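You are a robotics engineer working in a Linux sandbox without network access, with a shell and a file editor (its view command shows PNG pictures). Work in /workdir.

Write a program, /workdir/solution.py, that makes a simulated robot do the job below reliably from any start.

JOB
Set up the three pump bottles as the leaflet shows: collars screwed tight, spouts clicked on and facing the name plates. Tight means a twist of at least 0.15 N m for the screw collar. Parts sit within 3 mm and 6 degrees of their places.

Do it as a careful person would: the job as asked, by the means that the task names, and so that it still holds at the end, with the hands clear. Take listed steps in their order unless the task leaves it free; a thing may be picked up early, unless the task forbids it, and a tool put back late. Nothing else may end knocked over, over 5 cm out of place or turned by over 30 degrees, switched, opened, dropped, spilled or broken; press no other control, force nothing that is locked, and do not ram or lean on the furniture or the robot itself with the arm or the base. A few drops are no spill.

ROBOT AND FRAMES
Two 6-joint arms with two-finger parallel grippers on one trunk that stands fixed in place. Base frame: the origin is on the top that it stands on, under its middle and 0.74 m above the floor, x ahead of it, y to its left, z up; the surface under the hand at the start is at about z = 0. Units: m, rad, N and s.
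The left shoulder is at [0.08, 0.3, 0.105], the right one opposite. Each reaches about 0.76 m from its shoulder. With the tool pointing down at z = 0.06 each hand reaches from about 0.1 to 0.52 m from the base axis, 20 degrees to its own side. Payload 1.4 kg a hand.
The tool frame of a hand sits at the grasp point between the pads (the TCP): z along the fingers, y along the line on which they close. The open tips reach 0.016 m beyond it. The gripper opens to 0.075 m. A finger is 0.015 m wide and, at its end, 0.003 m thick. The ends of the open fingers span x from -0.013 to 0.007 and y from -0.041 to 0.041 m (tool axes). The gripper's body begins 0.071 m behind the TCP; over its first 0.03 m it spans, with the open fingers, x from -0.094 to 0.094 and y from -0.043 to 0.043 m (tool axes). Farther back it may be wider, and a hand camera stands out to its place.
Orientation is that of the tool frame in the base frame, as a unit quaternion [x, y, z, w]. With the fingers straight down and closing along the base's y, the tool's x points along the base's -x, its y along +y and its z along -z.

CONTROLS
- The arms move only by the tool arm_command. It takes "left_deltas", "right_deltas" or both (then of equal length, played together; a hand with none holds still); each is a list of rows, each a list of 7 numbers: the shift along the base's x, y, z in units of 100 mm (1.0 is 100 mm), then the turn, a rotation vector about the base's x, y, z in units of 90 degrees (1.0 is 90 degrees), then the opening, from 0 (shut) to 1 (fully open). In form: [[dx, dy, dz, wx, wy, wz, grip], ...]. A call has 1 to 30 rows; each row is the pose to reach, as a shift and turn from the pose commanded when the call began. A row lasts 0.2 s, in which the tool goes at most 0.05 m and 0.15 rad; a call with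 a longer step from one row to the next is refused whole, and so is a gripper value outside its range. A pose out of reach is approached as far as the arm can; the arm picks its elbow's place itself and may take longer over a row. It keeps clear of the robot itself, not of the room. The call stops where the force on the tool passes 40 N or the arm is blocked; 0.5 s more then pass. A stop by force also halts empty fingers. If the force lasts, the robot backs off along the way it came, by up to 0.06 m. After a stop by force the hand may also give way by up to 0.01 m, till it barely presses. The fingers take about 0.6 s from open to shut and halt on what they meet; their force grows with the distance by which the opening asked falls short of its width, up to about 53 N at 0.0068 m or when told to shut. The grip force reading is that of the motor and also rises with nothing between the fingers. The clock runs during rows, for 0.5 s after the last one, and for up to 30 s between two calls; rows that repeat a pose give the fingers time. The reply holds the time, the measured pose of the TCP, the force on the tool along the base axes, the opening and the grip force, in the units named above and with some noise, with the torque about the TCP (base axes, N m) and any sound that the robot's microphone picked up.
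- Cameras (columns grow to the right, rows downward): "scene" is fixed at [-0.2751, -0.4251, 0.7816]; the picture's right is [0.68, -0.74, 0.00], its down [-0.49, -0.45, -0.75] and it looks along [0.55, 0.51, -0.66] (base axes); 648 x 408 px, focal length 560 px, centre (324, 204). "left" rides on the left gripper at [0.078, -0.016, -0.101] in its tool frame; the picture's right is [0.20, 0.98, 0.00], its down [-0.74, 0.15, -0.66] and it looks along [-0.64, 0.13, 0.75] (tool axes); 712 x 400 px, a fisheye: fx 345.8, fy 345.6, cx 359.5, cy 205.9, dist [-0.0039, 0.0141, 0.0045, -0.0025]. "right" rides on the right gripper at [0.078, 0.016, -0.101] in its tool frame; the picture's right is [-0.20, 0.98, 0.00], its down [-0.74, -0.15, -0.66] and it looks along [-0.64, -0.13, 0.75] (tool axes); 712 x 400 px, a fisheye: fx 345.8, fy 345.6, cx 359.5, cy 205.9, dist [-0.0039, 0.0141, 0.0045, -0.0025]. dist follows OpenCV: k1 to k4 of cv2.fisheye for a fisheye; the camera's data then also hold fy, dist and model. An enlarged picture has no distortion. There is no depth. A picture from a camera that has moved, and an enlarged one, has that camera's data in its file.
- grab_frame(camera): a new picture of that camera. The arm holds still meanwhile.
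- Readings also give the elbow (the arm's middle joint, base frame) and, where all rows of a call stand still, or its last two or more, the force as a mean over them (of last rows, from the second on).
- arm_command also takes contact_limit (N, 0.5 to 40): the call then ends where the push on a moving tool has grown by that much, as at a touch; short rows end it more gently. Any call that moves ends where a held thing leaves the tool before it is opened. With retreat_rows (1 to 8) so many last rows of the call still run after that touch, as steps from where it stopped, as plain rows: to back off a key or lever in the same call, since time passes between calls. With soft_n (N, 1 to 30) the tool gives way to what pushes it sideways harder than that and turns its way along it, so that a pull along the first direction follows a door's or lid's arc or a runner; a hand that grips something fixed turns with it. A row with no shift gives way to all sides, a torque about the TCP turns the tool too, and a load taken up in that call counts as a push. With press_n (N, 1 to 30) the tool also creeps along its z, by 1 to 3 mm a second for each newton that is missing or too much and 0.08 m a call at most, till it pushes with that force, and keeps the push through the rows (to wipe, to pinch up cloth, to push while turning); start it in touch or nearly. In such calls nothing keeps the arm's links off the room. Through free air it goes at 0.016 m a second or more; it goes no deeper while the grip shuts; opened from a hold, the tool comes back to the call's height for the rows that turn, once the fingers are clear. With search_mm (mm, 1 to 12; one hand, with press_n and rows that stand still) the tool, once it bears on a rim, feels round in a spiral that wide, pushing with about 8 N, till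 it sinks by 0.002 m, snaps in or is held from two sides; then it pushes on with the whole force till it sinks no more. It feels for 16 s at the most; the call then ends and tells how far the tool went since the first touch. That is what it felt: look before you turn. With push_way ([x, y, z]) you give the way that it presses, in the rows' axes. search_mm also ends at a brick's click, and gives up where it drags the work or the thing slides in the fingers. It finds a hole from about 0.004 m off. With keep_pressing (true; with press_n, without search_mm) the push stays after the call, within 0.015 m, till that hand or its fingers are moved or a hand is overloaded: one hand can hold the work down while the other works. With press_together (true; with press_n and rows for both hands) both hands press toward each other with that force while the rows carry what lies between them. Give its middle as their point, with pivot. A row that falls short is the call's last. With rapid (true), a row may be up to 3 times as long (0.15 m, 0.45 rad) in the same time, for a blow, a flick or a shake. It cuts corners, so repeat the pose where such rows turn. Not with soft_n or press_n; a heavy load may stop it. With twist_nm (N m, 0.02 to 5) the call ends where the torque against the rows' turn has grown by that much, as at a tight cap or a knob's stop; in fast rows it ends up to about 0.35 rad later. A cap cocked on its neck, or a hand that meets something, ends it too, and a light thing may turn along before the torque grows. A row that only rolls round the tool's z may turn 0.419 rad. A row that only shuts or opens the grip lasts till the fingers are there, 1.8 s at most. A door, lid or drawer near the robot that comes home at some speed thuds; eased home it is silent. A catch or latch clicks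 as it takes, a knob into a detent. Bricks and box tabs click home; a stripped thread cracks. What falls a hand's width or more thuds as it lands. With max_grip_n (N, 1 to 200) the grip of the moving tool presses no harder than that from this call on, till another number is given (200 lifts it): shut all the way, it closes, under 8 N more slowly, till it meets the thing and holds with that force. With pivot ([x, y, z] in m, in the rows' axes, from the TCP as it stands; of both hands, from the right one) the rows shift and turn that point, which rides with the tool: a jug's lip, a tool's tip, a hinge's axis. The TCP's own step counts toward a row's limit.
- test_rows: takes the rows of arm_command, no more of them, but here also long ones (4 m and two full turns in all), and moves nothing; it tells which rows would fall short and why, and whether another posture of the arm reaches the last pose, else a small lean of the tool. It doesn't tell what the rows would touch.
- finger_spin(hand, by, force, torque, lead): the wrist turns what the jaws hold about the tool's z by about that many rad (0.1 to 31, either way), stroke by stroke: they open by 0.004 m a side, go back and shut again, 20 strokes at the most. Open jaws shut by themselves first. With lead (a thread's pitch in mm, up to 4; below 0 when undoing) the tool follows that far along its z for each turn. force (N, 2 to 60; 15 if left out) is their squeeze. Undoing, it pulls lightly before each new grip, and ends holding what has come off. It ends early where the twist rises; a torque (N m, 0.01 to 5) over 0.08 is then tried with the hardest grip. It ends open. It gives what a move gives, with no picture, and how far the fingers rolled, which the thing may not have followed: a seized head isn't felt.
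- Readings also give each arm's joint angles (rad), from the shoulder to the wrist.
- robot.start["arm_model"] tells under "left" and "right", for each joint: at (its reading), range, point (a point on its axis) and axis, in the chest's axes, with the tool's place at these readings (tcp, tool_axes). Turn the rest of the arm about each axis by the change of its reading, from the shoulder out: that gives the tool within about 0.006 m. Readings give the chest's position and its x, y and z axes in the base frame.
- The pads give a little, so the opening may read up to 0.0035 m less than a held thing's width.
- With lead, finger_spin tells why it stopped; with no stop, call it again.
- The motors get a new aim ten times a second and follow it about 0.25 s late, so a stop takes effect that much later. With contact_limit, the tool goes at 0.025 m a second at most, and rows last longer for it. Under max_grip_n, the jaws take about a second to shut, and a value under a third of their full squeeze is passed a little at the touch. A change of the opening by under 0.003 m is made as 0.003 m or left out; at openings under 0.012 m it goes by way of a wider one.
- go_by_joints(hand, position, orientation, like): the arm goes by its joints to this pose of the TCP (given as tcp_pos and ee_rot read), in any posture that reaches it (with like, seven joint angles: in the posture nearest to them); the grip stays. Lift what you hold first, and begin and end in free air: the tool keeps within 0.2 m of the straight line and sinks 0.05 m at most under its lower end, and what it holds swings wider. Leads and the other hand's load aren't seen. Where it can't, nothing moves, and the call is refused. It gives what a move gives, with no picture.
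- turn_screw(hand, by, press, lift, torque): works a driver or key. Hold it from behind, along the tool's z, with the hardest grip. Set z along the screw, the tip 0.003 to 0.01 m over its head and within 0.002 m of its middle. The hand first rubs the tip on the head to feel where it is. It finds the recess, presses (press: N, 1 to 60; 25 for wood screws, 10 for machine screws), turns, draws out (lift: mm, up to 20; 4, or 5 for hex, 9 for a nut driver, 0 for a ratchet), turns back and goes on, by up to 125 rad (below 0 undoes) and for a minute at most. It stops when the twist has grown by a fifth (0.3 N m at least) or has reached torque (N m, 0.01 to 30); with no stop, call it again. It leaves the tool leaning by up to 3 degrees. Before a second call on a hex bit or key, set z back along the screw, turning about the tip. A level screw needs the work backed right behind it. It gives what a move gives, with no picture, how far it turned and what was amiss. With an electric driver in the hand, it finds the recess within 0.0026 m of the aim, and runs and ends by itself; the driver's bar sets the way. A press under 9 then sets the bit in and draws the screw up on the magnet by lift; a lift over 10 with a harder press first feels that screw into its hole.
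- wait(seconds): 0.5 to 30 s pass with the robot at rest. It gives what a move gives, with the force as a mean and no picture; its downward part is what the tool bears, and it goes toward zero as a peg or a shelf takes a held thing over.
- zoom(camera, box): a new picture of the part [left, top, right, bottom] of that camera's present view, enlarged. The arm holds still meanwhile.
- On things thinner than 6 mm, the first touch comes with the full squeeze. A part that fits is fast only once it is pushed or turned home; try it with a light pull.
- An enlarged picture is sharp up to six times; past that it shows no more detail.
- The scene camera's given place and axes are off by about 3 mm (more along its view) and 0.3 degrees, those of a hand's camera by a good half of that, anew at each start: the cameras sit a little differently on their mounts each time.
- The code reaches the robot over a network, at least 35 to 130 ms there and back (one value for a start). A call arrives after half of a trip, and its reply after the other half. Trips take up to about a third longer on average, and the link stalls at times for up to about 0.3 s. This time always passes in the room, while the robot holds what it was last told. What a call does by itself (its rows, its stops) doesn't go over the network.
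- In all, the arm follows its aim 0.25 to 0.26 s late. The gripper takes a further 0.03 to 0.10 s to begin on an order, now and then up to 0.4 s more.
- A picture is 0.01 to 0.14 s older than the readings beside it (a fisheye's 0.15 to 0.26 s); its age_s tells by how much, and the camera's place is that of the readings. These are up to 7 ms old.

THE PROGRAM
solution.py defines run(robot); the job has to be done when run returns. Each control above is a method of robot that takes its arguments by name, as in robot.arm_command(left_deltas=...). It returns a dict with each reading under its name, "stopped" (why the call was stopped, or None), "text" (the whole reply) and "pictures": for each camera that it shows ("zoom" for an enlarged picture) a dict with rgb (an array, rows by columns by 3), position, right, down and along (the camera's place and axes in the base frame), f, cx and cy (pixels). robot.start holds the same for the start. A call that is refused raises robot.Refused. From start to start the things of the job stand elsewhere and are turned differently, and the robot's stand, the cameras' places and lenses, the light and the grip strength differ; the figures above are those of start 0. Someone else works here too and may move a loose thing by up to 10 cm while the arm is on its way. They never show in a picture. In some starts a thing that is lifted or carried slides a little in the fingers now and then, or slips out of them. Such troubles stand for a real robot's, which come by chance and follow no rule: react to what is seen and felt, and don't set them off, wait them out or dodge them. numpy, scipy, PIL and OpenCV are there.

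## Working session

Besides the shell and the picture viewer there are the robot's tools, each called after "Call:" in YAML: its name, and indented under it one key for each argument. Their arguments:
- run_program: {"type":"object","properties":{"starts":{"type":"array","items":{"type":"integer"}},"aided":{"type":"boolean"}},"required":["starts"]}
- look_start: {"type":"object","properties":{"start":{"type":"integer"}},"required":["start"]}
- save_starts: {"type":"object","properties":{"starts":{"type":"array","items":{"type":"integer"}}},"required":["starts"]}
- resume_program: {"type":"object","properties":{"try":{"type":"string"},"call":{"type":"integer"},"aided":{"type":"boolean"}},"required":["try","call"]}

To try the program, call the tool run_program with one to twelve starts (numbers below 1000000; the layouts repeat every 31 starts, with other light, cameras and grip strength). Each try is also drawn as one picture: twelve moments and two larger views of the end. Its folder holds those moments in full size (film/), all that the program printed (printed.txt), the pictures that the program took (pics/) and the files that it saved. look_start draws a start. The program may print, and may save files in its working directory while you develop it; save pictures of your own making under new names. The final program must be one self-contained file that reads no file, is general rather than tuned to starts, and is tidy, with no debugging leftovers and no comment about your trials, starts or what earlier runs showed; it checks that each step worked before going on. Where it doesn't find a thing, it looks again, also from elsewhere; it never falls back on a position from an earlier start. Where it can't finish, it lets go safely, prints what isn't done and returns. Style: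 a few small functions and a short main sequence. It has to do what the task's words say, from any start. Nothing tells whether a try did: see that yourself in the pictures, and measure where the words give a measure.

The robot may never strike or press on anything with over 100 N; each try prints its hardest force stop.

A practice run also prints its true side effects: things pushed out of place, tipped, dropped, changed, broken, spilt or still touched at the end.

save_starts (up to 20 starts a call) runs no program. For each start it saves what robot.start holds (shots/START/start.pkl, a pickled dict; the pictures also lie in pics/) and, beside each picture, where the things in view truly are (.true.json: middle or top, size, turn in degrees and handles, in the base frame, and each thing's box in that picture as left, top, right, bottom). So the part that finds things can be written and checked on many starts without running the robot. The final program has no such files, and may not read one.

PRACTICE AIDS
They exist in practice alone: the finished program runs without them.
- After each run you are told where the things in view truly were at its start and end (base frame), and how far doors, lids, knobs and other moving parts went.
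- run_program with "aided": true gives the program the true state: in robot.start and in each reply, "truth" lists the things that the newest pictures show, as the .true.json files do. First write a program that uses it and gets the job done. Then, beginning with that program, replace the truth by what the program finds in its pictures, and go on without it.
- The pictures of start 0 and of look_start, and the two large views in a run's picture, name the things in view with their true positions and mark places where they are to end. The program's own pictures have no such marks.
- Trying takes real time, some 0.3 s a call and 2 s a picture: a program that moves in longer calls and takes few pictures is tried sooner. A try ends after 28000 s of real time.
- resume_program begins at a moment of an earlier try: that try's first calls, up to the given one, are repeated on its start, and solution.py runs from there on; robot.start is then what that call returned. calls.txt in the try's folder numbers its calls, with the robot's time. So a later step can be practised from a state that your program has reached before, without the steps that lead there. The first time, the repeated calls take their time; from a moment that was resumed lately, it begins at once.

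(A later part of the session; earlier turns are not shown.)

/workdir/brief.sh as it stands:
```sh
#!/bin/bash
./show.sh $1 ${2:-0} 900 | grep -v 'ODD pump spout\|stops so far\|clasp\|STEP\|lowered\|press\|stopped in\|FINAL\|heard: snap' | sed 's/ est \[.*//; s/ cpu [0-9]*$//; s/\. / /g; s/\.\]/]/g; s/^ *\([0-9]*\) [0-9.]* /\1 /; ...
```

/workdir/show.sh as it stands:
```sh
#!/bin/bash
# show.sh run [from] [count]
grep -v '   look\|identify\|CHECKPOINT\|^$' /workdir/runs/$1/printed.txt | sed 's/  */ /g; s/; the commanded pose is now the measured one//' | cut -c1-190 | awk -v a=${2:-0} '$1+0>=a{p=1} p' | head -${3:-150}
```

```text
start 17: the program ran to its end; ended at 1418 s after 766 calls; force stops 0; side effects: none; picture: runs/035_start17/film.png
truly, at the start (base frame, m): blue square bottle middle [0.106, 0.005, 0.052], turned 126.0 degrees; white pump middle [0.473, 0.316, 0.072], turned 80.0 degrees; blue name plate middle [0.398, 0.256, 0.024], turned -100.0 degrees; cream square bottle middle [0.338, -0.207, 0.052], turned -147.0 degrees; white pump middle [0.411, 0.326, 0.072], turned 130.0 degrees; cream name plate middle [0.337, 0.267, 0.024], turned -100.0 degrees; red square bottle middle [0.468, -0.048, 0.052], turned 59.0 degrees; white pump middle [0.352, 0.337, 0.072], turned 80.0 degrees; red name plate middle [0.461, 0.245, 0.024], turned -100.0 degrees; screw collar middle [0.124, 0.139, 0.008], turned -87.0 degrees; pump spout middle [0.474, 0.078, 0.011], turned 53.0 degrees; screw collar middle [0.158, 0.235, 0.008], turned 1.0 degrees; pump spout middle [0.494, -0.138, 0.011], turned -10.0 degrees; screw collar middle [0.174, -0.117, 0.008], turned -154.0 degrees; pump spout middle [0.324, -0.111, 0.011], turned -176.0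 degrees; drying rack middle [0.405, 0.285, 0.049], turned 80.0 degrees
truly, at the end (base frame, m): blue square bottle middle [0.354, 0.135, 0.06], turned 178.0 degrees; white pump middle [0.354, -0.016, 0.086], turned 17.0 degrees; blue name plate middle [0.303, 0.134, 0.038], turned -91.0 degrees; cream square bottle middle [0.354, 0.06, 0.06], turned -1.0 degrees; white pump middle [0.354, 0.06, 0.086], turned 88.0 degrees; cream name plate middle [0.303, 0.06, 0.038], turned -91.0 degrees; red square bottle middle [0.354, -0.015, 0.06], turned 88.0 degrees; white pump middle [0.354, 0.134, 0.086], turned 42.0 degrees; red name plate middle [0.303, -0.015, 0.038], turned -91.0 degrees; screw collar middle [0.354, 0.135, 0.109], turned -80.0 degrees; pump spout middle [0.339, 0.134, 0.149], turned -89.0 degrees; screw collar middle [0.354, -0.015, 0.109], turned 173.0 degrees; pump spout middle [0.34, 0.06, 0.149], turned -91.0 degrees; screw collar middle [0.354, 0.06, 0.109], turned -122.0 degrees; pump spout middle [0.34, -0.015, 0.149], turned -91.0 degrees; large hair roller middle [0.235, 0.545, 0.031], turned 90.0 degrees
 fi99 tr100 bo82 bo62 pu59 co59 co87 co80 sp50 sp62 na82 na88
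 746   look s z  tr57 bo7?
 747   look l z [ 0.1 -0.4 -0.1  0.  -0.   0.1] fi92 fi100 tr93 bo81 bo83 pu88 pu50 co70 co85 co58 sp71 sp20! na89 na88
 751   look l z [-0.1 -0.  -0.2  0.  -0.   0. ] fi94 fi100 tr92 bo92 bo95 pu85 pu47? co74 co88 sp76 sp26! na91 na84 ~na93 na84
 751 1390.9   lined [0. 0.] [-0.3 -0.9  3.   0.5  0.6  0.1] | TRUE [302. -16.  53.] foot 36 yaw -91 tilt 1 est [307. -16.]
 754   look l z [ 0.1 -0.2  0.   0.1 -0.  -0. ] fi94 fi100 tr99 bo80 bo90 pu55 co67 co97 sp85 sp23? na83 na95
 754 1396.2   entered [ 0.5  0.7 -7.1  2.   0.8  0.5] | TRUE [303. -15.  43.] foot 26 yaw -91 tilt 2 est [308. -15.]
 756   look l z [ 0.1 -0.2 -0.  -0.  -0.  -0. ] fi94 fi100 tr96 bo75 bo87 pu79 pu55 co78 co94 sp83 sp3? na80 na97
 756 1399.0   lowered [ 0.4  0.   0.3  0.4 -0.   0.2] lag [ 0.4 -1.5  1.2 -1.3 -0.9 -0.7] F [ 3. -7.  1.] w 43.7
 760   look l w [-0.2 -0.1 -0.3 -0.  -0.  -0.1] tr81 fi87 fi97 tr97 ra96 bo86 bo82 bo92 pu78 pu65 co56 co94 co87 sp77 sp62 na92 na85 na61 ~na81 na61
 760 1405.3   SITS name plate [ 0.1 -0.4  0.  -0.   0.2 -0.1] | TRUE [303. -15.  38.] foot 22 yaw -91 tilt 0 est [307. -16.]
 763   look s z  tr70 bo50 co100 na84 na96
 765   look s z  tr73 bo53 co100 na85 na96
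 765 1418.1   LEAN 0.4 [-1.  -0.1 -0.  -0.1  1.1 -1.4] | TRUE [303. -15.  38.] foot 22 yaw -91 tilt 0 est [306. -15.]
 765 1418.1 CHECKPOINT 765
 765 1418.1 STEP withdraw
 765 1418.1 CHECKPOINT 765
The three pump bottles are set up.
FINAL blue square bottle [354. 135.  60.] foot 8 yaw 178 tilt 0
FINAL white pump [354. -16.  86.] foot 24 yaw 17 tilt 0
FINAL blue name plate [303. 134.  38.] foot 22 yaw -91 tilt 0
FINAL cream square bottle [354.  60.  60.] foot 8 yaw -1 tilt 0
FINAL white pump [354.  60.  86.] foot 24 yaw 88 tilt 0
FINAL cream name plate [303.  60.  38.] foot 22 yaw -91 tilt 0
FINAL red square bottle [354. -15.  60.] foot 8 yaw 88 tilt 0
FINAL white pump [354. 134.  86.] foot 24 yaw 42 tilt 0
FINAL red name plate [303. -15.  38.] foot 22 yaw -91 tilt 0
FINAL screw collar [354. 135. 109.] foot 100 yaw -80 tilt 0
FINAL pump spout [339. 134. 149.] foot 138 yaw -89 tilt 0
FINAL screw collar [354. -15. 109.] foot 100 yaw 173 tilt 0
FINAL pump spout [340.  60. 149.] foot 138 yaw -91 tilt 0
FINAL screw collar [354.  60. 109.] foot 100 yaw -122 tilt 0
FINAL pump spout [340. -15. 149.] foot 138 yaw -91 tilt 0
 766 1418.1 END cpu 315 real 2897

start 19: the program ran to its end; ended at 1328 s after 715 calls; force stops 0; side effects: none; picture: runs/035_start19/film.png
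truly, at the start (base frame, m): blue square bottle middle [0.449, 0.073, 0.052], turned 110.0 degrees; white pump middle [0.47, 0.25, 0.072], turned 93.0 degrees; blue name plate middle [0.412, 0.175, 0.024], turned -87.0 degrees; cream square bottle middle [0.13, -0.194, 0.052], turned -159.0 degrees; white pump middle [0.407, 0.246, 0.072], turned 109.0 degrees; cream name plate middle [0.35, 0.172, 0.024], turned -87.0 degrees; red square bottle middle [0.435, -0.046, 0.052], turned -102.0 degrees; white pump middle [0.347, 0.243, 0.072], turned 93.0 degrees; red name plate middle [0.474, 0.178, 0.024], turned -87.0 degrees; screw collar middle [0.245, 0.045, 0.008], turned -178.0 degrees; pump spout middle [0.181, 0.068, 0.011], turned -21.0 degrees; screw collar middle [0.189, -0.036, 0.008], turned -53.0 degrees; pump spout middle [0.272, -0.275, 0.011], turned 90.0 degrees; screw collar middle [0.035, 0.106, 0.008], turned -141.0 degrees; pump spout middle [0.494, -0.272, 0.011], turned -72.0 degrees; medium hair roller middle [0.363, 0.311, 0.031], turned 90.0 degrees
truly, at the end (base frame, m): blue square bottle middle [0.354, 0.035, 0.06], turned 88.0 degrees; white pump middle [0.354, -0.115, 0.086], turned 9.0 degrees; blue name plate middle [0.303, 0.035, 0.038], turned -92.0 degrees; cream square bottle middle [0.354, -0.04, 0.06], turned 178.0 degrees; white pump middle [0.355, -0.04, 0.086], turned 42.0 degrees; cream name plate middle [0.303, -0.039, 0.038], turned -90.0 degrees; red square bottle middle [0.354, -0.115, 0.06], turned -2.0 degrees; white pump middle [0.353, 0.035, 0.086], turned 26.0 degrees; red name plate middle [0.303, -0.115, 0.038], turned -91.0 degrees; screw collar middle [0.354, 0.035, 0.109], turned 151.0 degrees; pump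 spout middle [0.34, -0.115, 0.149], turned -90.0 degrees; screw collar middle [0.354, -0.115, 0.109], turned -129.0 degrees; pump spout middle [0.339, 0.035, 0.149], turned -90.0 degrees; screw collar middle [0.354, -0.04, 0.109], turned 82.0 degrees; pump spout middle [0.34, -0.04, 0.149], turned -90.0 degrees; large hair roller middle [0.235, 0.445, 0.031], turned 90.0 degrees
 na96 na97
 697   look s z  tr64 bo75
 698   look l z [ 0.1 -0.2 -0.2  0.1 -0.1  0. ] fi86 fi98 tr96 bo86 bo89 pu73 pu53 co95 co90 sp60 sp19! na98 na84 ~na95 na95
 701   look l z [ 0.5 -0.6 -0.3  0.1 -0.   0. ] fi89 fi97 tr94 bo83 bo90 pu76 pu53 co85 co85 sp67 sp17! na100 na84 ~na81 na84
 701 1301.2   lined [0. 0.] [-0.1 -0.6  2.6 -0.2  0.4  0.6] | TRUE [ 302. -115.   52.] foot 36 yaw -90 tilt 1 est [ 301. -116.]
 704   look l z [-0.3  0.4  0.1  0.  -0.   0. ] fi87 fi97 tr95 bo79 bo78 pu73 pu63 co84 co87 sp70 sp11? na98 na89
 704 1306.8   entered [-0.7  0.6 -7.6  1.1  0.8  0.6] | TRUE [ 302. -114.   42.] foot 26 yaw -90 tilt 1 est [ 301. -116.]
 706   look l z [-0.2  0.4  0.3 -0.  -0.1  0. ] fi89 fi97 tr98 bo78 bo89 pu69 pu63 co88 co97 sp62 sp0? na98 na91
 706 1309.8   lowered [-0.   0.1  0.  -1.1 -0.5 -0. ] lag [ 0.2 -1.6  0.8 -1.   0.6 -0.9] F [  3. -10.   1.] w 43.8
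 709   look l w [-0.2 -0.4 -0.5 -0.  -0.  -0.1] tr82 fi88 fi97 tr99 ra96 bo86 bo79 bo94 pu75 pu78 co62 co80 co90 sp81 sp61 na94 na77 na76 ~na83 na76
 709 1314.1   SITS name plate [ 0.2  0.3  0.   0.1  0.  -0.7] | TRUE [ 303. -115.   38.] foot 22 yaw -91 tilt 0 est [ 301. -116.]
 712   look s z  tr89 bo88 co83 sp95 na96 na94
 714   look s z  tr89 bo90 co83 sp95 na96 na94
 714 1327.8   LEAN 0.0 [ 0.2  0.2 -0.  -0.1 -0.4 -0.9] | TRUE [ 303. -115.   38.] foot 22 yaw -91 tilt 0 est [ 301. -116.]
 714 1327.8 CHECKPOINT 714
 714 1327.8 STEP withdraw
 714 1327.8 CHECKPOINT 714
The three pump bottles are set up.
FINAL blue square bottle [354.  35.  60.] foot 8 yaw 88 tilt 0
FINAL white pump [ 354. -115.   86.] foot 24 yaw 9 tilt 0
FINAL blue name plate [303.  35.  38.] foot 22 yaw -92 tilt 0
FINAL cream square bottle [354. -40.  60.] foot 8 yaw 178 tilt 0
FINAL white pump [355. -40.  86.] foot 24 yaw 42 tilt 0
FINAL cream name plate [303. -39.  38.] foot 22 yaw -90 tilt 0
FINAL red square bottle [ 354. -115.   60.] foot 8 yaw -2 tilt 0
FINAL white pump [353.  35.  86.] foot 24 yaw 26 tilt 0
FINAL red name plate [ 303. -115.   38.] foot 22 yaw -91 tilt 0
FINAL screw collar [354.  35. 109.] foot 100 yaw 151 tilt 0
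FINAL pump spout [ 340. -115.  149.] foot 138 yaw -90 tilt 0
FINAL screw collar [ 354. -115.  109.] foot 100 yaw -129 tilt 0
FINAL pump spout [339.  35. 149.] foot 138 yaw -90 tilt 0
FINAL screw collar [354. -40. 109.] foot 100 yaw 82 tilt 0
FINAL pump spout [340. -40. 149.] foot 138 yaw -90 tilt 0
 715 1327.8 END cpu 296 real 2798
```

```bash
cd /workdir; ls; wc -l src/*; ./brief.sh 035_start0 | head -80
```

```text
__pycache__
arm1.pkl
ba.pkl
base1.py
brief.sh
build.sh
dev.py
ed.py
fing.py
kin.py
lib.py
mm.py
mont.py
old
passive.py
pics
replay.py
runs
shots
show.sh
solution.py
src
start0
t_b4.py
t_big.py
t_body.py
t_body2.py
t_body3.py
t_cal.py
t_col.py
t_dump.py
t_env.py
t_env2.py
t_env3.py
t_fake.py
t_fr.py
t_fr2.py
t_hold.py
t_ik.py
t_k.py
t_k2.py
t_model.py
t_model2.py
t_model3.py
t_model4.py
t_moved.py
t_nudge.py
t_nudge2.py
t_nudge3.py
t_p1.py
t_p2.py
t_p3.py
t_p4.py
t_p5.py
t_pl.py
t_plate.py
t_prof.py
t_r1.py
t_scan.py
t_slid.py
t_top.py
t_tw.py
t_v.py
t_x2.py
t_yaw.py
t_zoom.py
tail.py
vis0.py
x1.py
x10.py
x11.py
x12.py
x13.py
x14.py
x15.py
x2.py
x20.py
x21.py
x3.py
x4.py
x5.py
x6.py
x7.py
x8.py
x9.py
xr.py
   88 src/a_geometry.py
  177 src/b_shapes.py
   96 src/c_belief.py
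  177 src/d_vision.py
  158 src/e_arm.py
  196 src/f_world.py
  207 src/g_motion.py
  282 src/h_task.py
  153 src/i_job.py
 1534 total
36 PICK bottle [224 105 -0] left tilt 10
48 RECOVER ['insist:1617', 'install:1420', 'carry:1245', 'drive:950']
 ODD blue square bottle [225 110 96] foot 44 yaw 121 tilt 0 off 131
57 RETRACED bottle False
 ODD blue square bottle [430 164 42] foot -5 yaw 126 tilt 110 off 233
Trouble: found no bottle
119 RECOVER ['run:1672', 'run:1527', 'insist:1617', 'install:1411']
 ODD blue square bottle [430 164 42] foot -5 yaw 126 tilt 110 off 233
Trouble: found no bottle
184 RECOVER ['run:1672', 'run:1527', 'insist:1617', 'install:1411']
 ODD blue square bottle [430 164 42] foot -5 yaw 126 tilt 110 off 233
Trouble: found no bottle
240 RECOVER ['run:1672', 'run:1527', 'insist:1617', 'install:1411']
 ODD blue square bottle [430 164 42] foot -5 yaw 126 tilt 110 off 233
Trouble: found no bottle
311 RECOVER ['run:1672', 'run:1527', 'insist:1617', 'install:1411']
 ODD blue square bottle [430 164 42] foot -5 yaw 126 tilt 110 off 233
Trouble: found no bottle
369 RECOVER ['run:1672', 'run:1527', 'insist:1617', 'install:1411']
 ODD blue square bottle [430 164 42] foot -5 yaw 126 tilt 110 off 233
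Trouble: found no bottle
428 RECOVER ['run:1672', 'run:1527', 'insist:1617', 'install:1411']
 ODD blue square bottle [430 164 42] foot -5 yaw 126 tilt 110 off 233
Trouble: found no bottle
Giving up: found no bottle
Not done: bottle (blue), bottle (cream), bottle (red), pump (blue), pump (cream), pump (red), collar (blue), collar (cream), collar (red), spout (blue
493 END cpu 657 real 2490
```

```bash
cd /workdir; cat src/g_motion.py src/h_task.py
```

```text
# ---------------------------------------------------------------- moving without touching

PARKED, SWUNG_OUT = np.array([[-1, -.3, 1.7, 1.2, np.pi / 2, 0], [-1.4, .5, .8, 1.2, np.pi / 2, 0]])
BACK, BERTH = .045, .013


class Mover(World):
    snapped = False

    def take_in(self, reply):
        self.reply = reply
        self.snapped |= 'snap' in reply['text']
        for arm in self.arms:
            arm.read(reply)

    def jump(self, arm):
        """Go to the parking place by the joints, which also makes the commanded pose known."""
        T = arm.fk(PARKED)
        orientation = Rotation.from_matrix(T[:3, :3]).as_quat().tolist()
        self.take_in(self.ask('go_by_joints', hand=arm.name, position=T[:3, 3].tolist(), orientation=orientation))
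        arm.command, arm.adrift = PARKED, False

    def unfold(self):
        """Both hands rise out of their start, open and park."""
        rows = np.c_[np.linspace(.125, 1, 8)[:, None] ** [1, 1, 1, 1, 2, 1] * [0, 0, 1.3, 0, -.4, 0], np.ones(8)].tolist()
        self.take_in(self.ask('arm_command', left_deltas=rows, right_deltas=rows))
        for arm in self.arms:
            self.jump(arm)

    def send(self, arm, commands, **options):
        """Play joint commands, one to a row."""
        for part in np.array_split(commands, (len(commands) + 29) // 30):
            start, T = arm.fk(arm.command), arm.fk(part)
            turns = twist(T @ inv(start))[:, 3:] / (90 * DEG)
            rows = np.c_[(T - start)[:, :3, 3] * 10, turns, np.full(len(part), arm.opening / OPEN)].tolist()
            self.take_in(self.ask('arm_command', **{arm.name + '_deltas': rows}, **options))
            arm.command = part[-1]
            if self.reply['stopped'] or 'out of reach' in self.reply['text']:
                arm.command, arm.adrift = arm.q, True
            if self.reply['stopped']:
                raise Trouble(self.reply['stopped'])
            if "the robot's body" in self.reply['text']:
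                arm.refused = np.vstack([arm.refused, part[-1]])
                if norm((T[-1] - arm.read_pose)[:3, 3]) > .012:
                    raise Trouble('too near to the robot itself')

    def drive(self, arm, path, speed=.85, push=0, **options):
        """Make the readings follow a closely spaced path.

        Pictures are older than their readings, so the last rows let the arm come to rest."""
        strides, commands = arm.strides(path), path + arm.lags(path) + arm.give(path, push)
        count = int(strides.sum() / speed) + 3
        pace = np.cumsum(np.minimum(np.arange(count) + 1, count - np.arange(count)).clip(0, 3))
        commands = np.vstack([arm.command, resampled(commands, strides, pace / pace[-1]).clip(*arm.range.T)])
        for _ in range(4):
            long = np.flatnonzero(arm.strides(commands) > .98)
            commands = np.insert(commands, long + 1, (commands[long] + commands[long + 1]) / 2, 0)
        self.send(arm, np.vstack([commands[1:]] + [commands[-1]] * 3), **options)

    def glide(self, arm, *poses, speed=.4, **options):
        """Bring the tool truly along straight lines through the poses, the first of which is near."""
        tools = line(poses)
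        path = arm.joints_for(tools)
        if arm.margin(path).min() < 0:
            raise Trouble('out of reach')
        path = arm.joints_for(tools, arm.lags(np.vstack([np.linspace(arm.q, path[0], 8), path]))[8:])
        self.drive(arm, np.vstack([np.linspace(arm.q, path[0], 8), path]), speed, **options)

    def lift(self, arm, height=BACK):
        """Raise the tool straight up, by that much or as far as the arm can."""
        tools = raised(arm.pose(), np.linspace(0, height, 21))
        reachable = np.cumprod(arm.margin(arm.joints_for(tools)) > .5 * DEG).sum()
        if reachable > 1:
            self.glide(arm, tools[0], tools[reachable - 1], speed=.3)

    def nudge(self, arm, step, rows=3):
        """Turn some joints a little, and leave the others stuck where they are."""
        way, rest, friction = np.sign(step), arm.q + arm.give(arm.q), arm.friction(arm.q)
        lag = arm.command - rest
        lag = np.where(step, way * (way * lag).clip(friction, 1.5 * friction), lag * [1, 1, .4, .4, .4, .4])
        goal = (rest + step + lag).clip(*arm.range.T)
        self.send(arm, arm.command + np.linspace(0, 1 + 2 / rows, rows + 3)[1:, None].clip(0, 1) * (goal - arm.command))

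    def settle(self, arm, goal, tip, tolerance, hover=0):
        """Bring a frame that rides with the tool to an upright goal, or that high over it on the shoulder's arc.

        Each joint that moves stops a little at random, so as few as will do are nudged.  True if none was."""
        for nudges in range(6):
            tools = arm.true_links(arm.q + 1e-5 * np.eye(7, 6, -1), arm.command - arm.q)[-1]
            errors = twist(inv(goal) @ tools @ tip)
            arc = (errors[2] - errors[0]) / (errors[2, 2] - errors[0, 2]) * [1, 1, 0, 1, 1, 1]
            errors = (errors - errors[:, 2:3] * arc - [0, 0, hover, 0, 0, 0]) / tolerance
            J = (errors[1:] - errors[0]).T / 1e-5 * np.array(list(itertools.product([0, 1], repeat=6)))[:, None]
            steps = -np.linalg.pinv(J) @ errors[0] * J.any(1)
            left = ((errors[0] + (J @ steps[..., None])[..., 0]) ** 2).sum(1) + ((J * SCATTER) ** 2).sum((1, 2))
            left += 2 * J.any((1, 2)) + (steps ** 2).sum(1) / (2 * DEG) ** 2
            best = np.where(arm.margin(arm.q + steps) > 0, left, np.inf).argmin()
            if best == 0:
                break
            self.nudge(arm, steps[best])
        return nudges == 0

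    def sink(self, arm, depth):
        """Lower the tool with the shoulder alone, which keeps it on a known arc."""
        self.nudge(arm, -depth / arm.jacobian(arm.q)[2, 1] * np.eye(6)[1], 6)

    def relax(self, arm):
        """Stop pressing on anything."""
        command = arm.q + arm.lags(arm.q[None])[0] + arm.give(arm.q)
        if norm(command - arm.command) > .5 * DEG:
            self.send(arm, np.linspace(arm.command, command, 5)[1:])

    def press(self, arm, push):
        """Push down with that force."""
        goal = arm.q + arm.give(arm.q, push)
        self.send(arm, arm.command + np.linspace(0, 1.5, 7)[1:, None].clip(0, 1) * (goal - arm.command))

    def grip(self, arm, opening, force=60):
        self.relax(arm)
        arm.opening = opening
        self.send(arm, arm.command[None], max_grip_n=force)

    def obstacles(self, arm, *without):
        limbs = self.arms[arm is self.arms[0]].balls(PARKED, OPEN)[:40]
        return self.solids(arm.held, *without) + [(pose(ball[:3]), ball[[3, 3, 3, 3]]) for ball in limbs]

    def crowding(self, arm, q, width, solids, room, load=()):
        """For each posture, how far things intrude on the room wanted around the arm, and the least gap.

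        Also how far the hand is outside the berth that the robot keeps from its own body."""
        balls = arm.balls(q, width, load)
        own, moving, hand = balls[..., None, :7:2, :], balls[..., 5:, :], balls[..., 17:, :]
        gap = np.minimum(gaps(moving, solids), moving[..., 2] - moving[..., 3])
        to_own = (norm(hand[..., None, :3] - own[..., :3], axis=-1) - own[..., 3]).min(-1) - hand[..., 3]
        gap[..., 12:] = np.minimum(gap[..., 12:], to_own)
        size = moving[..., 3].clip(0, .02)
        return ((np.maximum(1 - gap / (room + size), 0) ** 2).sum(-1), (gap - .2 * size).min(-1),
                np.minimum(to_own, gaps(hand, self.body)).min(-1) - BERTH)

    def park(self, arm):
        if arm.adrift:
            self.drive(arm, self.route(arm, PARKED + [.1, .1, 0, 0, 0, 0]))
            self.jump(arm)
        elif norm(arm.q - PARKED) > .2:
            self.drive(arm, self.route(arm, PARKED))

    def travel(self, arm, goal):
        """Go to a posture, with the other arm parked."""
        self.park(self.arms[arm is self.arms[0]])
        if arm.adrift:
            self.park(arm)
        self.drive(arm, self.route(arm, goal))

    def route(self, arm, goal):
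        """The best of many paths to a posture."""
        load = [placed(arm.held.seen_from(arm)(), arm.held.shape.balls)] if arm.held else []
        solids, best = self.obstacles(arm), (np.inf, 0, None)
        lifts = np.array(list(itertools.product([0, .12, .3, .55], repeat=2)))[..., None] * [0, -1, 0, 0, 0, 0]
        for spread in 0, .15, .3, .3, .5, .5:
            vias = (np.array([arm.q, goal]) + lifts + self.rng.normal(0, spread, lifts.shape)).clip(*(arm.range + [.03, -.03]).T)
            routes = [np.array([arm.q, *pair, goal]) for pair in vias]
            lengths = np.array([norm(np.diff(route, axis=0) * [1.5, 1.5, 1.5, 1, 1, .7], axis=1) for route in routes])
            paths = np.array([resampled(*both, np.linspace(0, 1, 91)) for both in zip(routes, lengths)])
            crowd, gap, berth = self.crowding(arm, paths[:, 2::3], max(arm.width, arm.opening), solids, .018, load)
            costs = (lengths.sum(1) * (1 + 2 * crowd.mean(1)) + 1000 * np.maximum(.003 - gap.min(1), 0)
                     + 1000 * np.maximum(.01 - berth, 0).mean(1))
            best = min(best, *zip(costs, gap.min(1), paths), key=lambda route: route[0])
            if best[1] > .003:
                break
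        if best[1] < min(gap[:, 0].max(), 0) - .004:
            raise Trouble('no clear way')
        return best[2]

    def view(self, arms, points):
        """Send one of the arms to where its camera sees the points best, and return that arm."""
        options = []
        for arm in arms:
            low = .22 if self.home is not None and self.lost()[:1] in ([self.tray], [self.rack]) else .16
            reach, swing, height, roll, tilt = self.rng.uniform([.1, -2, low, -1.5, -.3], [.5, 2, .3, 1.5, .7], (3000, 5)).T
            q = arm.ik(at(*arm.points[0, :2], yaw=swing) @ at(reach, 0, height) @ pointing(roll, tilt))
            q, lens = q[arm.margin(q) > .1], self.lenses[arm.name]
            views = inv(arm.true_links(q, 0)[-1] @ arm.camera.rest)
            spots = apply(views, thinned(points, 200))
            worth = np.minimum(1, .35 / norm(spots, axis=-1)) ** 2 * (abs(lens.project(spots) - [356, 160]) < [290, 130]).all(-1)
            ranked = np.argsort(-worth.sum(1))[:120]
            ranked = ranked[self.crowding(arm, q[ranked], OPEN, self.obstacles(arm), .02)[1] > .04]
            for k in ranked[:30]:
                lens.block(views[k], self.solids(), arm.balls(q[k], OPEN))
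                options.append(((worth[k] * lens.sees(spots[k])).sum(), arm, q[k]))
        _, arm, q = max(options, key=lambda option: option[0])
        self.travel(arm, q)
        return arm

    def ease(self, arm, thing, tools, rise, least=0):
        """The cost of gripping or releasing the thing at each tool pose; infinite where the arm can't."""
        q = arm.joints_for(raised(tools[..., None, :, :], np.array([0, .2, .5, 1]) * max(rise, BACK)))
        margin, costs = arm.margin(q).min(-1), np.full(tools.shape[:-2], np.inf)
        good = (margin > 3 * DEG) & (abs(q[..., :1, :] - arm.refused).max(-1) > .1).all(-1)
        if good.any():
            crowd, gap, berth = self.crowding(arm, q[good], thing.shape.gape, self.obstacles(arm, thing), .006)
            tilt, reach = np.arccos(-tools[good, 2, 2].clip(-1, 1)), norm(tools[good, :2, 3] - arm.points[0, :2], axis=-1)
            costs[good] = np.where(gap.min(-1) > least, .3 * crowd.sum(-1) + 2 * tilt ** 2 + 4 * reach ** 2
                                   + 2 * np.maximum(1 - margin[good] / .25, 0) ** 2
                                   + 3 * np.maximum(1 - berth.min(-1) / .01, 0) ** 2, np.inf)
        return costs


# ---------------------------------------------------------------- handling parts

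class Seat(collections.namedtuple('Seat', 'parent rest clear gates')):
    """Where a part belongs on its parent, and the height over that at which it is well clear.

    Each gate is the height of a rim that it has to pass, how deep it then sinks, and its play there."""

    def pose(self, height=0):
        return raised(self.parent.pose() @ self.rest if self.parent else self.rest, height)


TRIES = (0, 0), (0, 0), (1, 0), (-1, 0), (0, 1), (0, -1), (2, 0), (-2, 0), (1, 1), (-1, -1), (1, -1), (-1, 1)
PITCH, SCREWED, THREAD = .003 / (2 * np.pi), .0928, 4 * np.pi


class Worker(Mover):
    origin = target = None

    def survey(self):
        """Find everything, and let each arm learn its errors from views of the tray."""
        self.search(self.things[:3])
        for arm, thing in itertools.product(self.arms, (self.tray, self.rack)):
            self.look(self.view([arm], thing.halo()))
        self.search(self.things)

    def search(self, wanted):
        """Look from ever new places until none of these things is lost."""
        unseen = []
        for _ in range(14):
            if all(thing.known() for thing in wanted):
                return
            if len(unseen) < 8:
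                unseen = lattice(self.region(), .015, .01)
                unseen = unseen[gaps(np.c_[unseen, unseen[:, 2]], self.solids()) > .005]
                picture = self.look()
            else:
                picture = self.look(self.view(self.arms, unseen))
            self.discover(picture)
            unseen = unseen[~self.covered(picture, unseen)]
        raise Trouble(f'found no {self.lost()[0].name}')

    def turn_costs(self, arm, seat):
        """The cost of putting the held thing on the seat, for each way that it may be turned there."""
        thing = arm.held
        return self.ease(arm, thing, seat.pose() @ thing.shape.turns @ inv(thing.seen_from(arm)()), seat.clear, -.003)

    def plan(self, thing, seat, start=None):
        """The least cost of taking the thing to the seat, from its place or another, with the arm and the grasp."""
        shape = thing.shape
        if start is None and thing.parent in self.arms:
            return self.turn_costs(thing.parent, seat).min(), thing.parent, None
        ends = ((thing if start is None else start).pose() @ shape.lean, shape.rise), (seat.pose(), seat.clear)
        here, there = (np.array([self.ease(arm, thing, T @ shape.grasps, rise) for arm in self.arms]) for T, rise in ends)
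        total = here + (there.min(-1, keepdims=True) if shape.symmetric else there)
        total += .5 * np.array([norm(arm.q - PARKED) < .2 for arm in self.arms])[:, None, None]
        k, *grasp = np.unravel_index(total.argmin(), total.shape)
        return total.min(), self.arms[k], shape.grasps[tuple(grasp)]

    def spare_seats(self, thing):
        """Some free places where the thing could stand: a plate or pump in the rack, the rest on the table."""
        if thing.shape in (PLATE, PUMP):
            seats = ([Seat(self.rack, slot, .025, [(.01, .006, .001)]) for slot in RACK_SLOTS] if thing.shape is PLATE else
                     [Seat(self.rack, hole, .103, [(.088, .007, .004)]) for hole in RACK_HOLES])
            taken = [other.pose() for other in self.known() if other.parent is self.rack and other is not thing]
            return [seat for seat in seats if all(norm((T - seat.pose())[:2, 3]) > .03 for T in taken)]
        spots = lattice(self.home[:2, 3] + [[-.2, -.25], [.12, .25]], .02, .02)
        spots = self.rng.permutation(spots[gaps(np.c_[spots, np.full(len(spots), .06)], self.solids(thing)) > 0])
        return [Seat(None, at(x, y, 0, self.rng.uniform(0, 2 * np.pi)), .02, []) for x, y, _ in spots[:100]]

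    def stopover(self, thing, seat):
        """A place where the thing can be taken up anew, in a way that suits the seat."""
        def cost(spare):
            there = self.plan(thing, spare)[0]
            return there if np.isinf(there) else there + self.plan(thing, seat, spare)[0]
        return min(self.spare_seats(thing), key=cost)

    def spot(self, arm, thing, slack=None):
        """Measure the thing with the arm's camera, or the scene's.  False if its place shows without it."""
        verdicts, slack = [], slack if slack is not None else NUDGED if thing.parent else PUSHED
        for point in None, thing.middle():
            verdicts.append(self.look(arm, point, slacks={thing: slack}).found[thing])
            if verdicts[-1]:
                return True
        return False not in verdicts

    def inspect(self, arm, thing, slack=None):
        if not self.spot(arm, thing, slack):
            raise Trouble(f'the {thing.name} is not where it was', thing)

    def approach(self, arm, thing, grasp):
        """Bring the open fingers around the thing."""
        arm.opening = thing.shape.gape
        self.travel(arm, arm.joints_for(raised(thing.pose() @ grasp, BACK)))
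        self.inspect(arm, thing)
        self.look(arm, thing.middle())
        self.glide(arm, arm.pose(), raised(thing.pose() @ grasp, .7 * BACK), thing.pose() @ grasp, speed=.25)

    def clasp(self, arm, thing, grasp, force):
        """Centre the fingers on the thing and shut them."""
        shape = thing.shape
        for _ in range(3):
            self.inspect(arm, thing)
            if self.settle(arm, thing.pose() @ shape.centre, inv(grasp) @ shape.centre, doubt(.8, .7, 1, 5 if shape.round else 1.5)):
                break
        self.grip(arm, 0, force)
        if abs(arm.width - shape.width + .001) > .004:
            raise Trouble(f'no hold on the {thing.name}')

    def hold(self, arm, thing, grasp):
        """From now on the thing rides with the hand, which has centred and squared it."""
        shape, arm.held = thing.shape, thing
        thing.attach(arm, doubt(1, .5, 1, 2))
        self.belief.fade(thing.block, shape.seen, doubt(tilt=.1))
        square = shape.centre @ at(yaw=np.arctan2(-grasp[0, 1], grasp[1, 1]))
        self.belief.pin(lambda X: inv(square) @ grasp @ thing.seen_from(arm)(X) @ square,
                        np.array([1, .3 * MM, 1, (2.5 if shape is PLATE else .4) * DEG, 1, .5 * DEG if shape is BOTTLE else 1]))

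    def pick(self, arm, thing, grasp):
        self.approach(arm, thing, thing.shape.lean @ grasp)
        self.clasp(arm, thing, thing.shape.lean @ grasp, thing.shape.force)
        self.hold(arm, thing, grasp)
        self.lift(arm, thing.shape.rise)

    def check_hold(self, arm, jolt=1):
        """Measure how the held thing sits in the fingers, where its foot may have shifted by some mm."""
        thing = arm.held
        thing.loosen(jolt * thing.shape.seen * doubt(.3, .3, min(2, .06 / thing.shape.centre[2, 3]), .5))
        if not self.look(arm, thing.middle()).found[thing]:
            raise Trouble(f'the {thing.name} has slipped')

    def aim(self, arm, seat, height):
        """The tool pose that holds the thing at that height over its seat."""
        return seat.pose(height) @ inv(arm.held.seen_from(arm)())

    def height(self, arm, seat):
        return (inv(seat.pose()) @ arm.held.pose())[2, 3]

    def carry(self, arm, seat):
        """Take the held thing over its seat, turned as suits the arm best.  Returns the seat so turned."""
        thing = arm.held
        self.check_hold(arm)
        costs = self.turn_costs(arm, seat)
        if np.isinf(costs.min()):
            raise Trouble('out of reach')
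        seat = seat._replace(rest=seat.rest @ thing.shape.turns[costs.argmin()])
        self.travel(arm, arm.joints_for(self.aim(arm, seat, seat.clear)))
        found = self.look(arm).found
        if seat.parent and not found[seat.parent.base()]:
            self.inspect(None, seat.parent.base())
        self.check_hold(arm)
        return seat

    def line_up(self, arm, seat, rim, tolerance, offset):
        """Hold the thing just over the rim.  The offset is along the tool's tilt and across it."""
        self.glide(arm, arm.pose(), self.aim(arm, seat, rim + .006), speed=.2)
        shift = pose(apply(at(yaw=heading(arm.pose())), np.array([[*offset, 0]]))[0])
        self.look(None, seat.pose(rim)[:3, 3], .06)
        for _ in range(3):
            self.check_hold(arm, .15)
            if self.settle(arm, shift @ seat.pose(rim), arm.held.seen_from(arm)(), tolerance, .004):
                break

    def enter(self, arm, seat, rim, depth, play):
        """Let the held thing sink that deep past the rim, trying all around if it is blocked."""
        tolerance = doubt(play / MM / 3, 1.5, 1, 5 if arm.held.shape.round else 1)
        for offset in np.array(TRIES) * play:
            self.line_up(arm, seat, rim, tolerance, offset)
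            for _ in range(2):
                if self.height(arm, seat) > rim - .7 * depth:
                    self.sink(arm, self.height(arm, seat) - rim + depth)
            self.check_hold(arm)
            if self.height(arm, seat) < rim - depth / 2:
                return
            arm.held.loosen(doubt(tilt=.7))
            self.belief.fade(arm.wobble, 1, 2 * WOBBLE)
        raise Trouble(f'the {arm.held.name} does not go in')

    def lower(self, arm, seat):
        """Let the held thing down on its seat."""
        for push in 0, 0, 2, 5, 8:
            height = self.height(arm, seat)
            if height < .002:
                return
            self.glide(arm, arm.pose(), self.aim(arm, seat, max(height - .04, 0)), speed=.2, push=push)
            self.check_hold(arm)
        if self.height(arm, seat) > .007:
            raise Trouble(f'the {arm.held.name} does not go down')

    def click(self, arm):
        for push in range(10, 40, 5):
            if not self.snapped:
                self.press(arm, push)
        if not self.snapped:
            raise Trouble('the spout does not click on')

    def leave(self, thing, seat):
        thing.put(seat.parent, seat.rest, doubt(1, .7, .5, 2))

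    def release(self, arm, seat):
        thing, arm.held = arm.held, None
        self.grip(arm, thing.shape.gape - .003)
        self.leave(thing, seat)
        self.lift(arm)
        self.inspect(arm, thing, SLID)
        if (inv(seat.pose()) @ thing.pose())[2, 3] > .0025:
            raise Trouble(f'the {thing.name} does not sit right')

    def move(self, thing, seat):
        """Take the thing to the seat."""
        if thing.parent not in self.arms:
            cost, arm, grasp = self.plan(thing, seat)
            if np.isinf(cost):
                raise Trouble(f'the {thing.name} is out of reach')
            self.origin = Seat(thing.parent, thing.rest, 0, [])
            self.pick(arm, thing, grasp)
        arm, self.target, self.snapped = thing.parent, seat, False
        seat = self.carry(arm, seat)
        for gate in seat.gates:
            self.enter(arm, seat, *gate)
        if thing.shape is SPOUT and seat.parent:
            self.click(arm)
        else:
            self.lower(arm, seat)
        self.release(arm, seat)

    def longest_stroke(self, collar):
        """The arm that can turn the collar farthest in one go, its first grasp and the angle."""
        circles = COLLAR.centre @ pointing(np.arange(270, -270, -10) * DEG, TILTS[4:9, None]) @ at(z=-.007)
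        strokes = [(arm, run[2:-1]) for arm in self.arms for circle in circles
                   for run in np.split(circle, np.flatnonzero(np.isinf(self.ease(arm, collar, collar.pose() @ circle, 0))))]
        arm, grasps = max(strokes, key=lambda stroke: len(stroke[1]))
        if len(grasps) < 5:
            raise Trouble('the collar is out of reach')
        return arm, grasps[0], min(len(grasps) - 1, 17) * 10 * DEG

    def wind(self, arm, collar, span):
        """Turn the gripped collar clockwise by up to that angle.  Returns the angle, and whether it got tight.

        The last of the thread goes in small steps, after each of which the twist is read.  The joints' friction
        shows in it, so it has to pass the twist wanted by far, or by less for several steps."""
        axis, start = collar.pose(), arm.pose()
        free, angle, excess = (collar.rest[2, 3] - SCREWED) / PITCH - 20 * DEG, 0, 0
        for _ in range(16):
            goal = min(span, max(angle + 5 * DEG, free))
            angles = np.linspace(angle, goal, 2 + int((goal - angle) / .2))
            tools = axis @ at(z=-PITCH * angles, yaw=-angles) @ inv(axis) @ start
            try:
                self.glide(arm, *tools, speed=.9, push=4, twist_nm=.2 if len(angles) > 2 else 1)
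            except Trouble as stop:
                if 'torque grew' not in str(stop):
                    raise
                free = 0
            angle = -heading(arm.pose() @ inv(start))
            excess = max(0, excess + self.reply[arm.name + '_ft_torque'][2] - .25)
            if excess > .12 or goal == span:
                break
        return angle, excess > .12

    def stroke(self, arm, collar, grasp, span):
        """Grip the collar, turn it, let go and swing back.  True once it is tight."""
        self.clasp(arm, collar, grasp, 60)
        angle, tight = self.wind(arm, collar, span)
        self.grip(arm, COLLAR.gape)
        collar.rest = raised(collar.rest, -PITCH * angle)
        collar.loosen(doubt(0, .4))
        collar.parent.loosen(doubt(.5, 0, 0, 1.5))
        self.tray.loosen(doubt(.5, 0, 0, .3))
        self.glide(arm, arm.pose(), *collar.pose() @ at(yaw=np.linspace(-angle, 0, 2 + int(abs(angle) / .2))) @ grasp, speed=.9)
        return tight

    def screw(self, collar, bottle):
        """Turn the collar until it is tight and seen to be down."""
        if collar.parent is not bottle:
            collar.put(bottle, at(z=SCREWED + PITCH * THREAD), doubt(.2, .5, .3))
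        arm, grasp, span = self.longest_stroke(collar)
        self.approach(arm, collar, grasp)
        for _ in range(int(THREAD / span) + 4):
            if self.stroke(arm, collar, grasp, span):
                self.inspect(arm, collar)
                if collar.seen_from(bottle)()[2, 3] < SCREWED + .0015:
                    return self.lift(arm)
        raise Trouble('the collar does not get tight')
```

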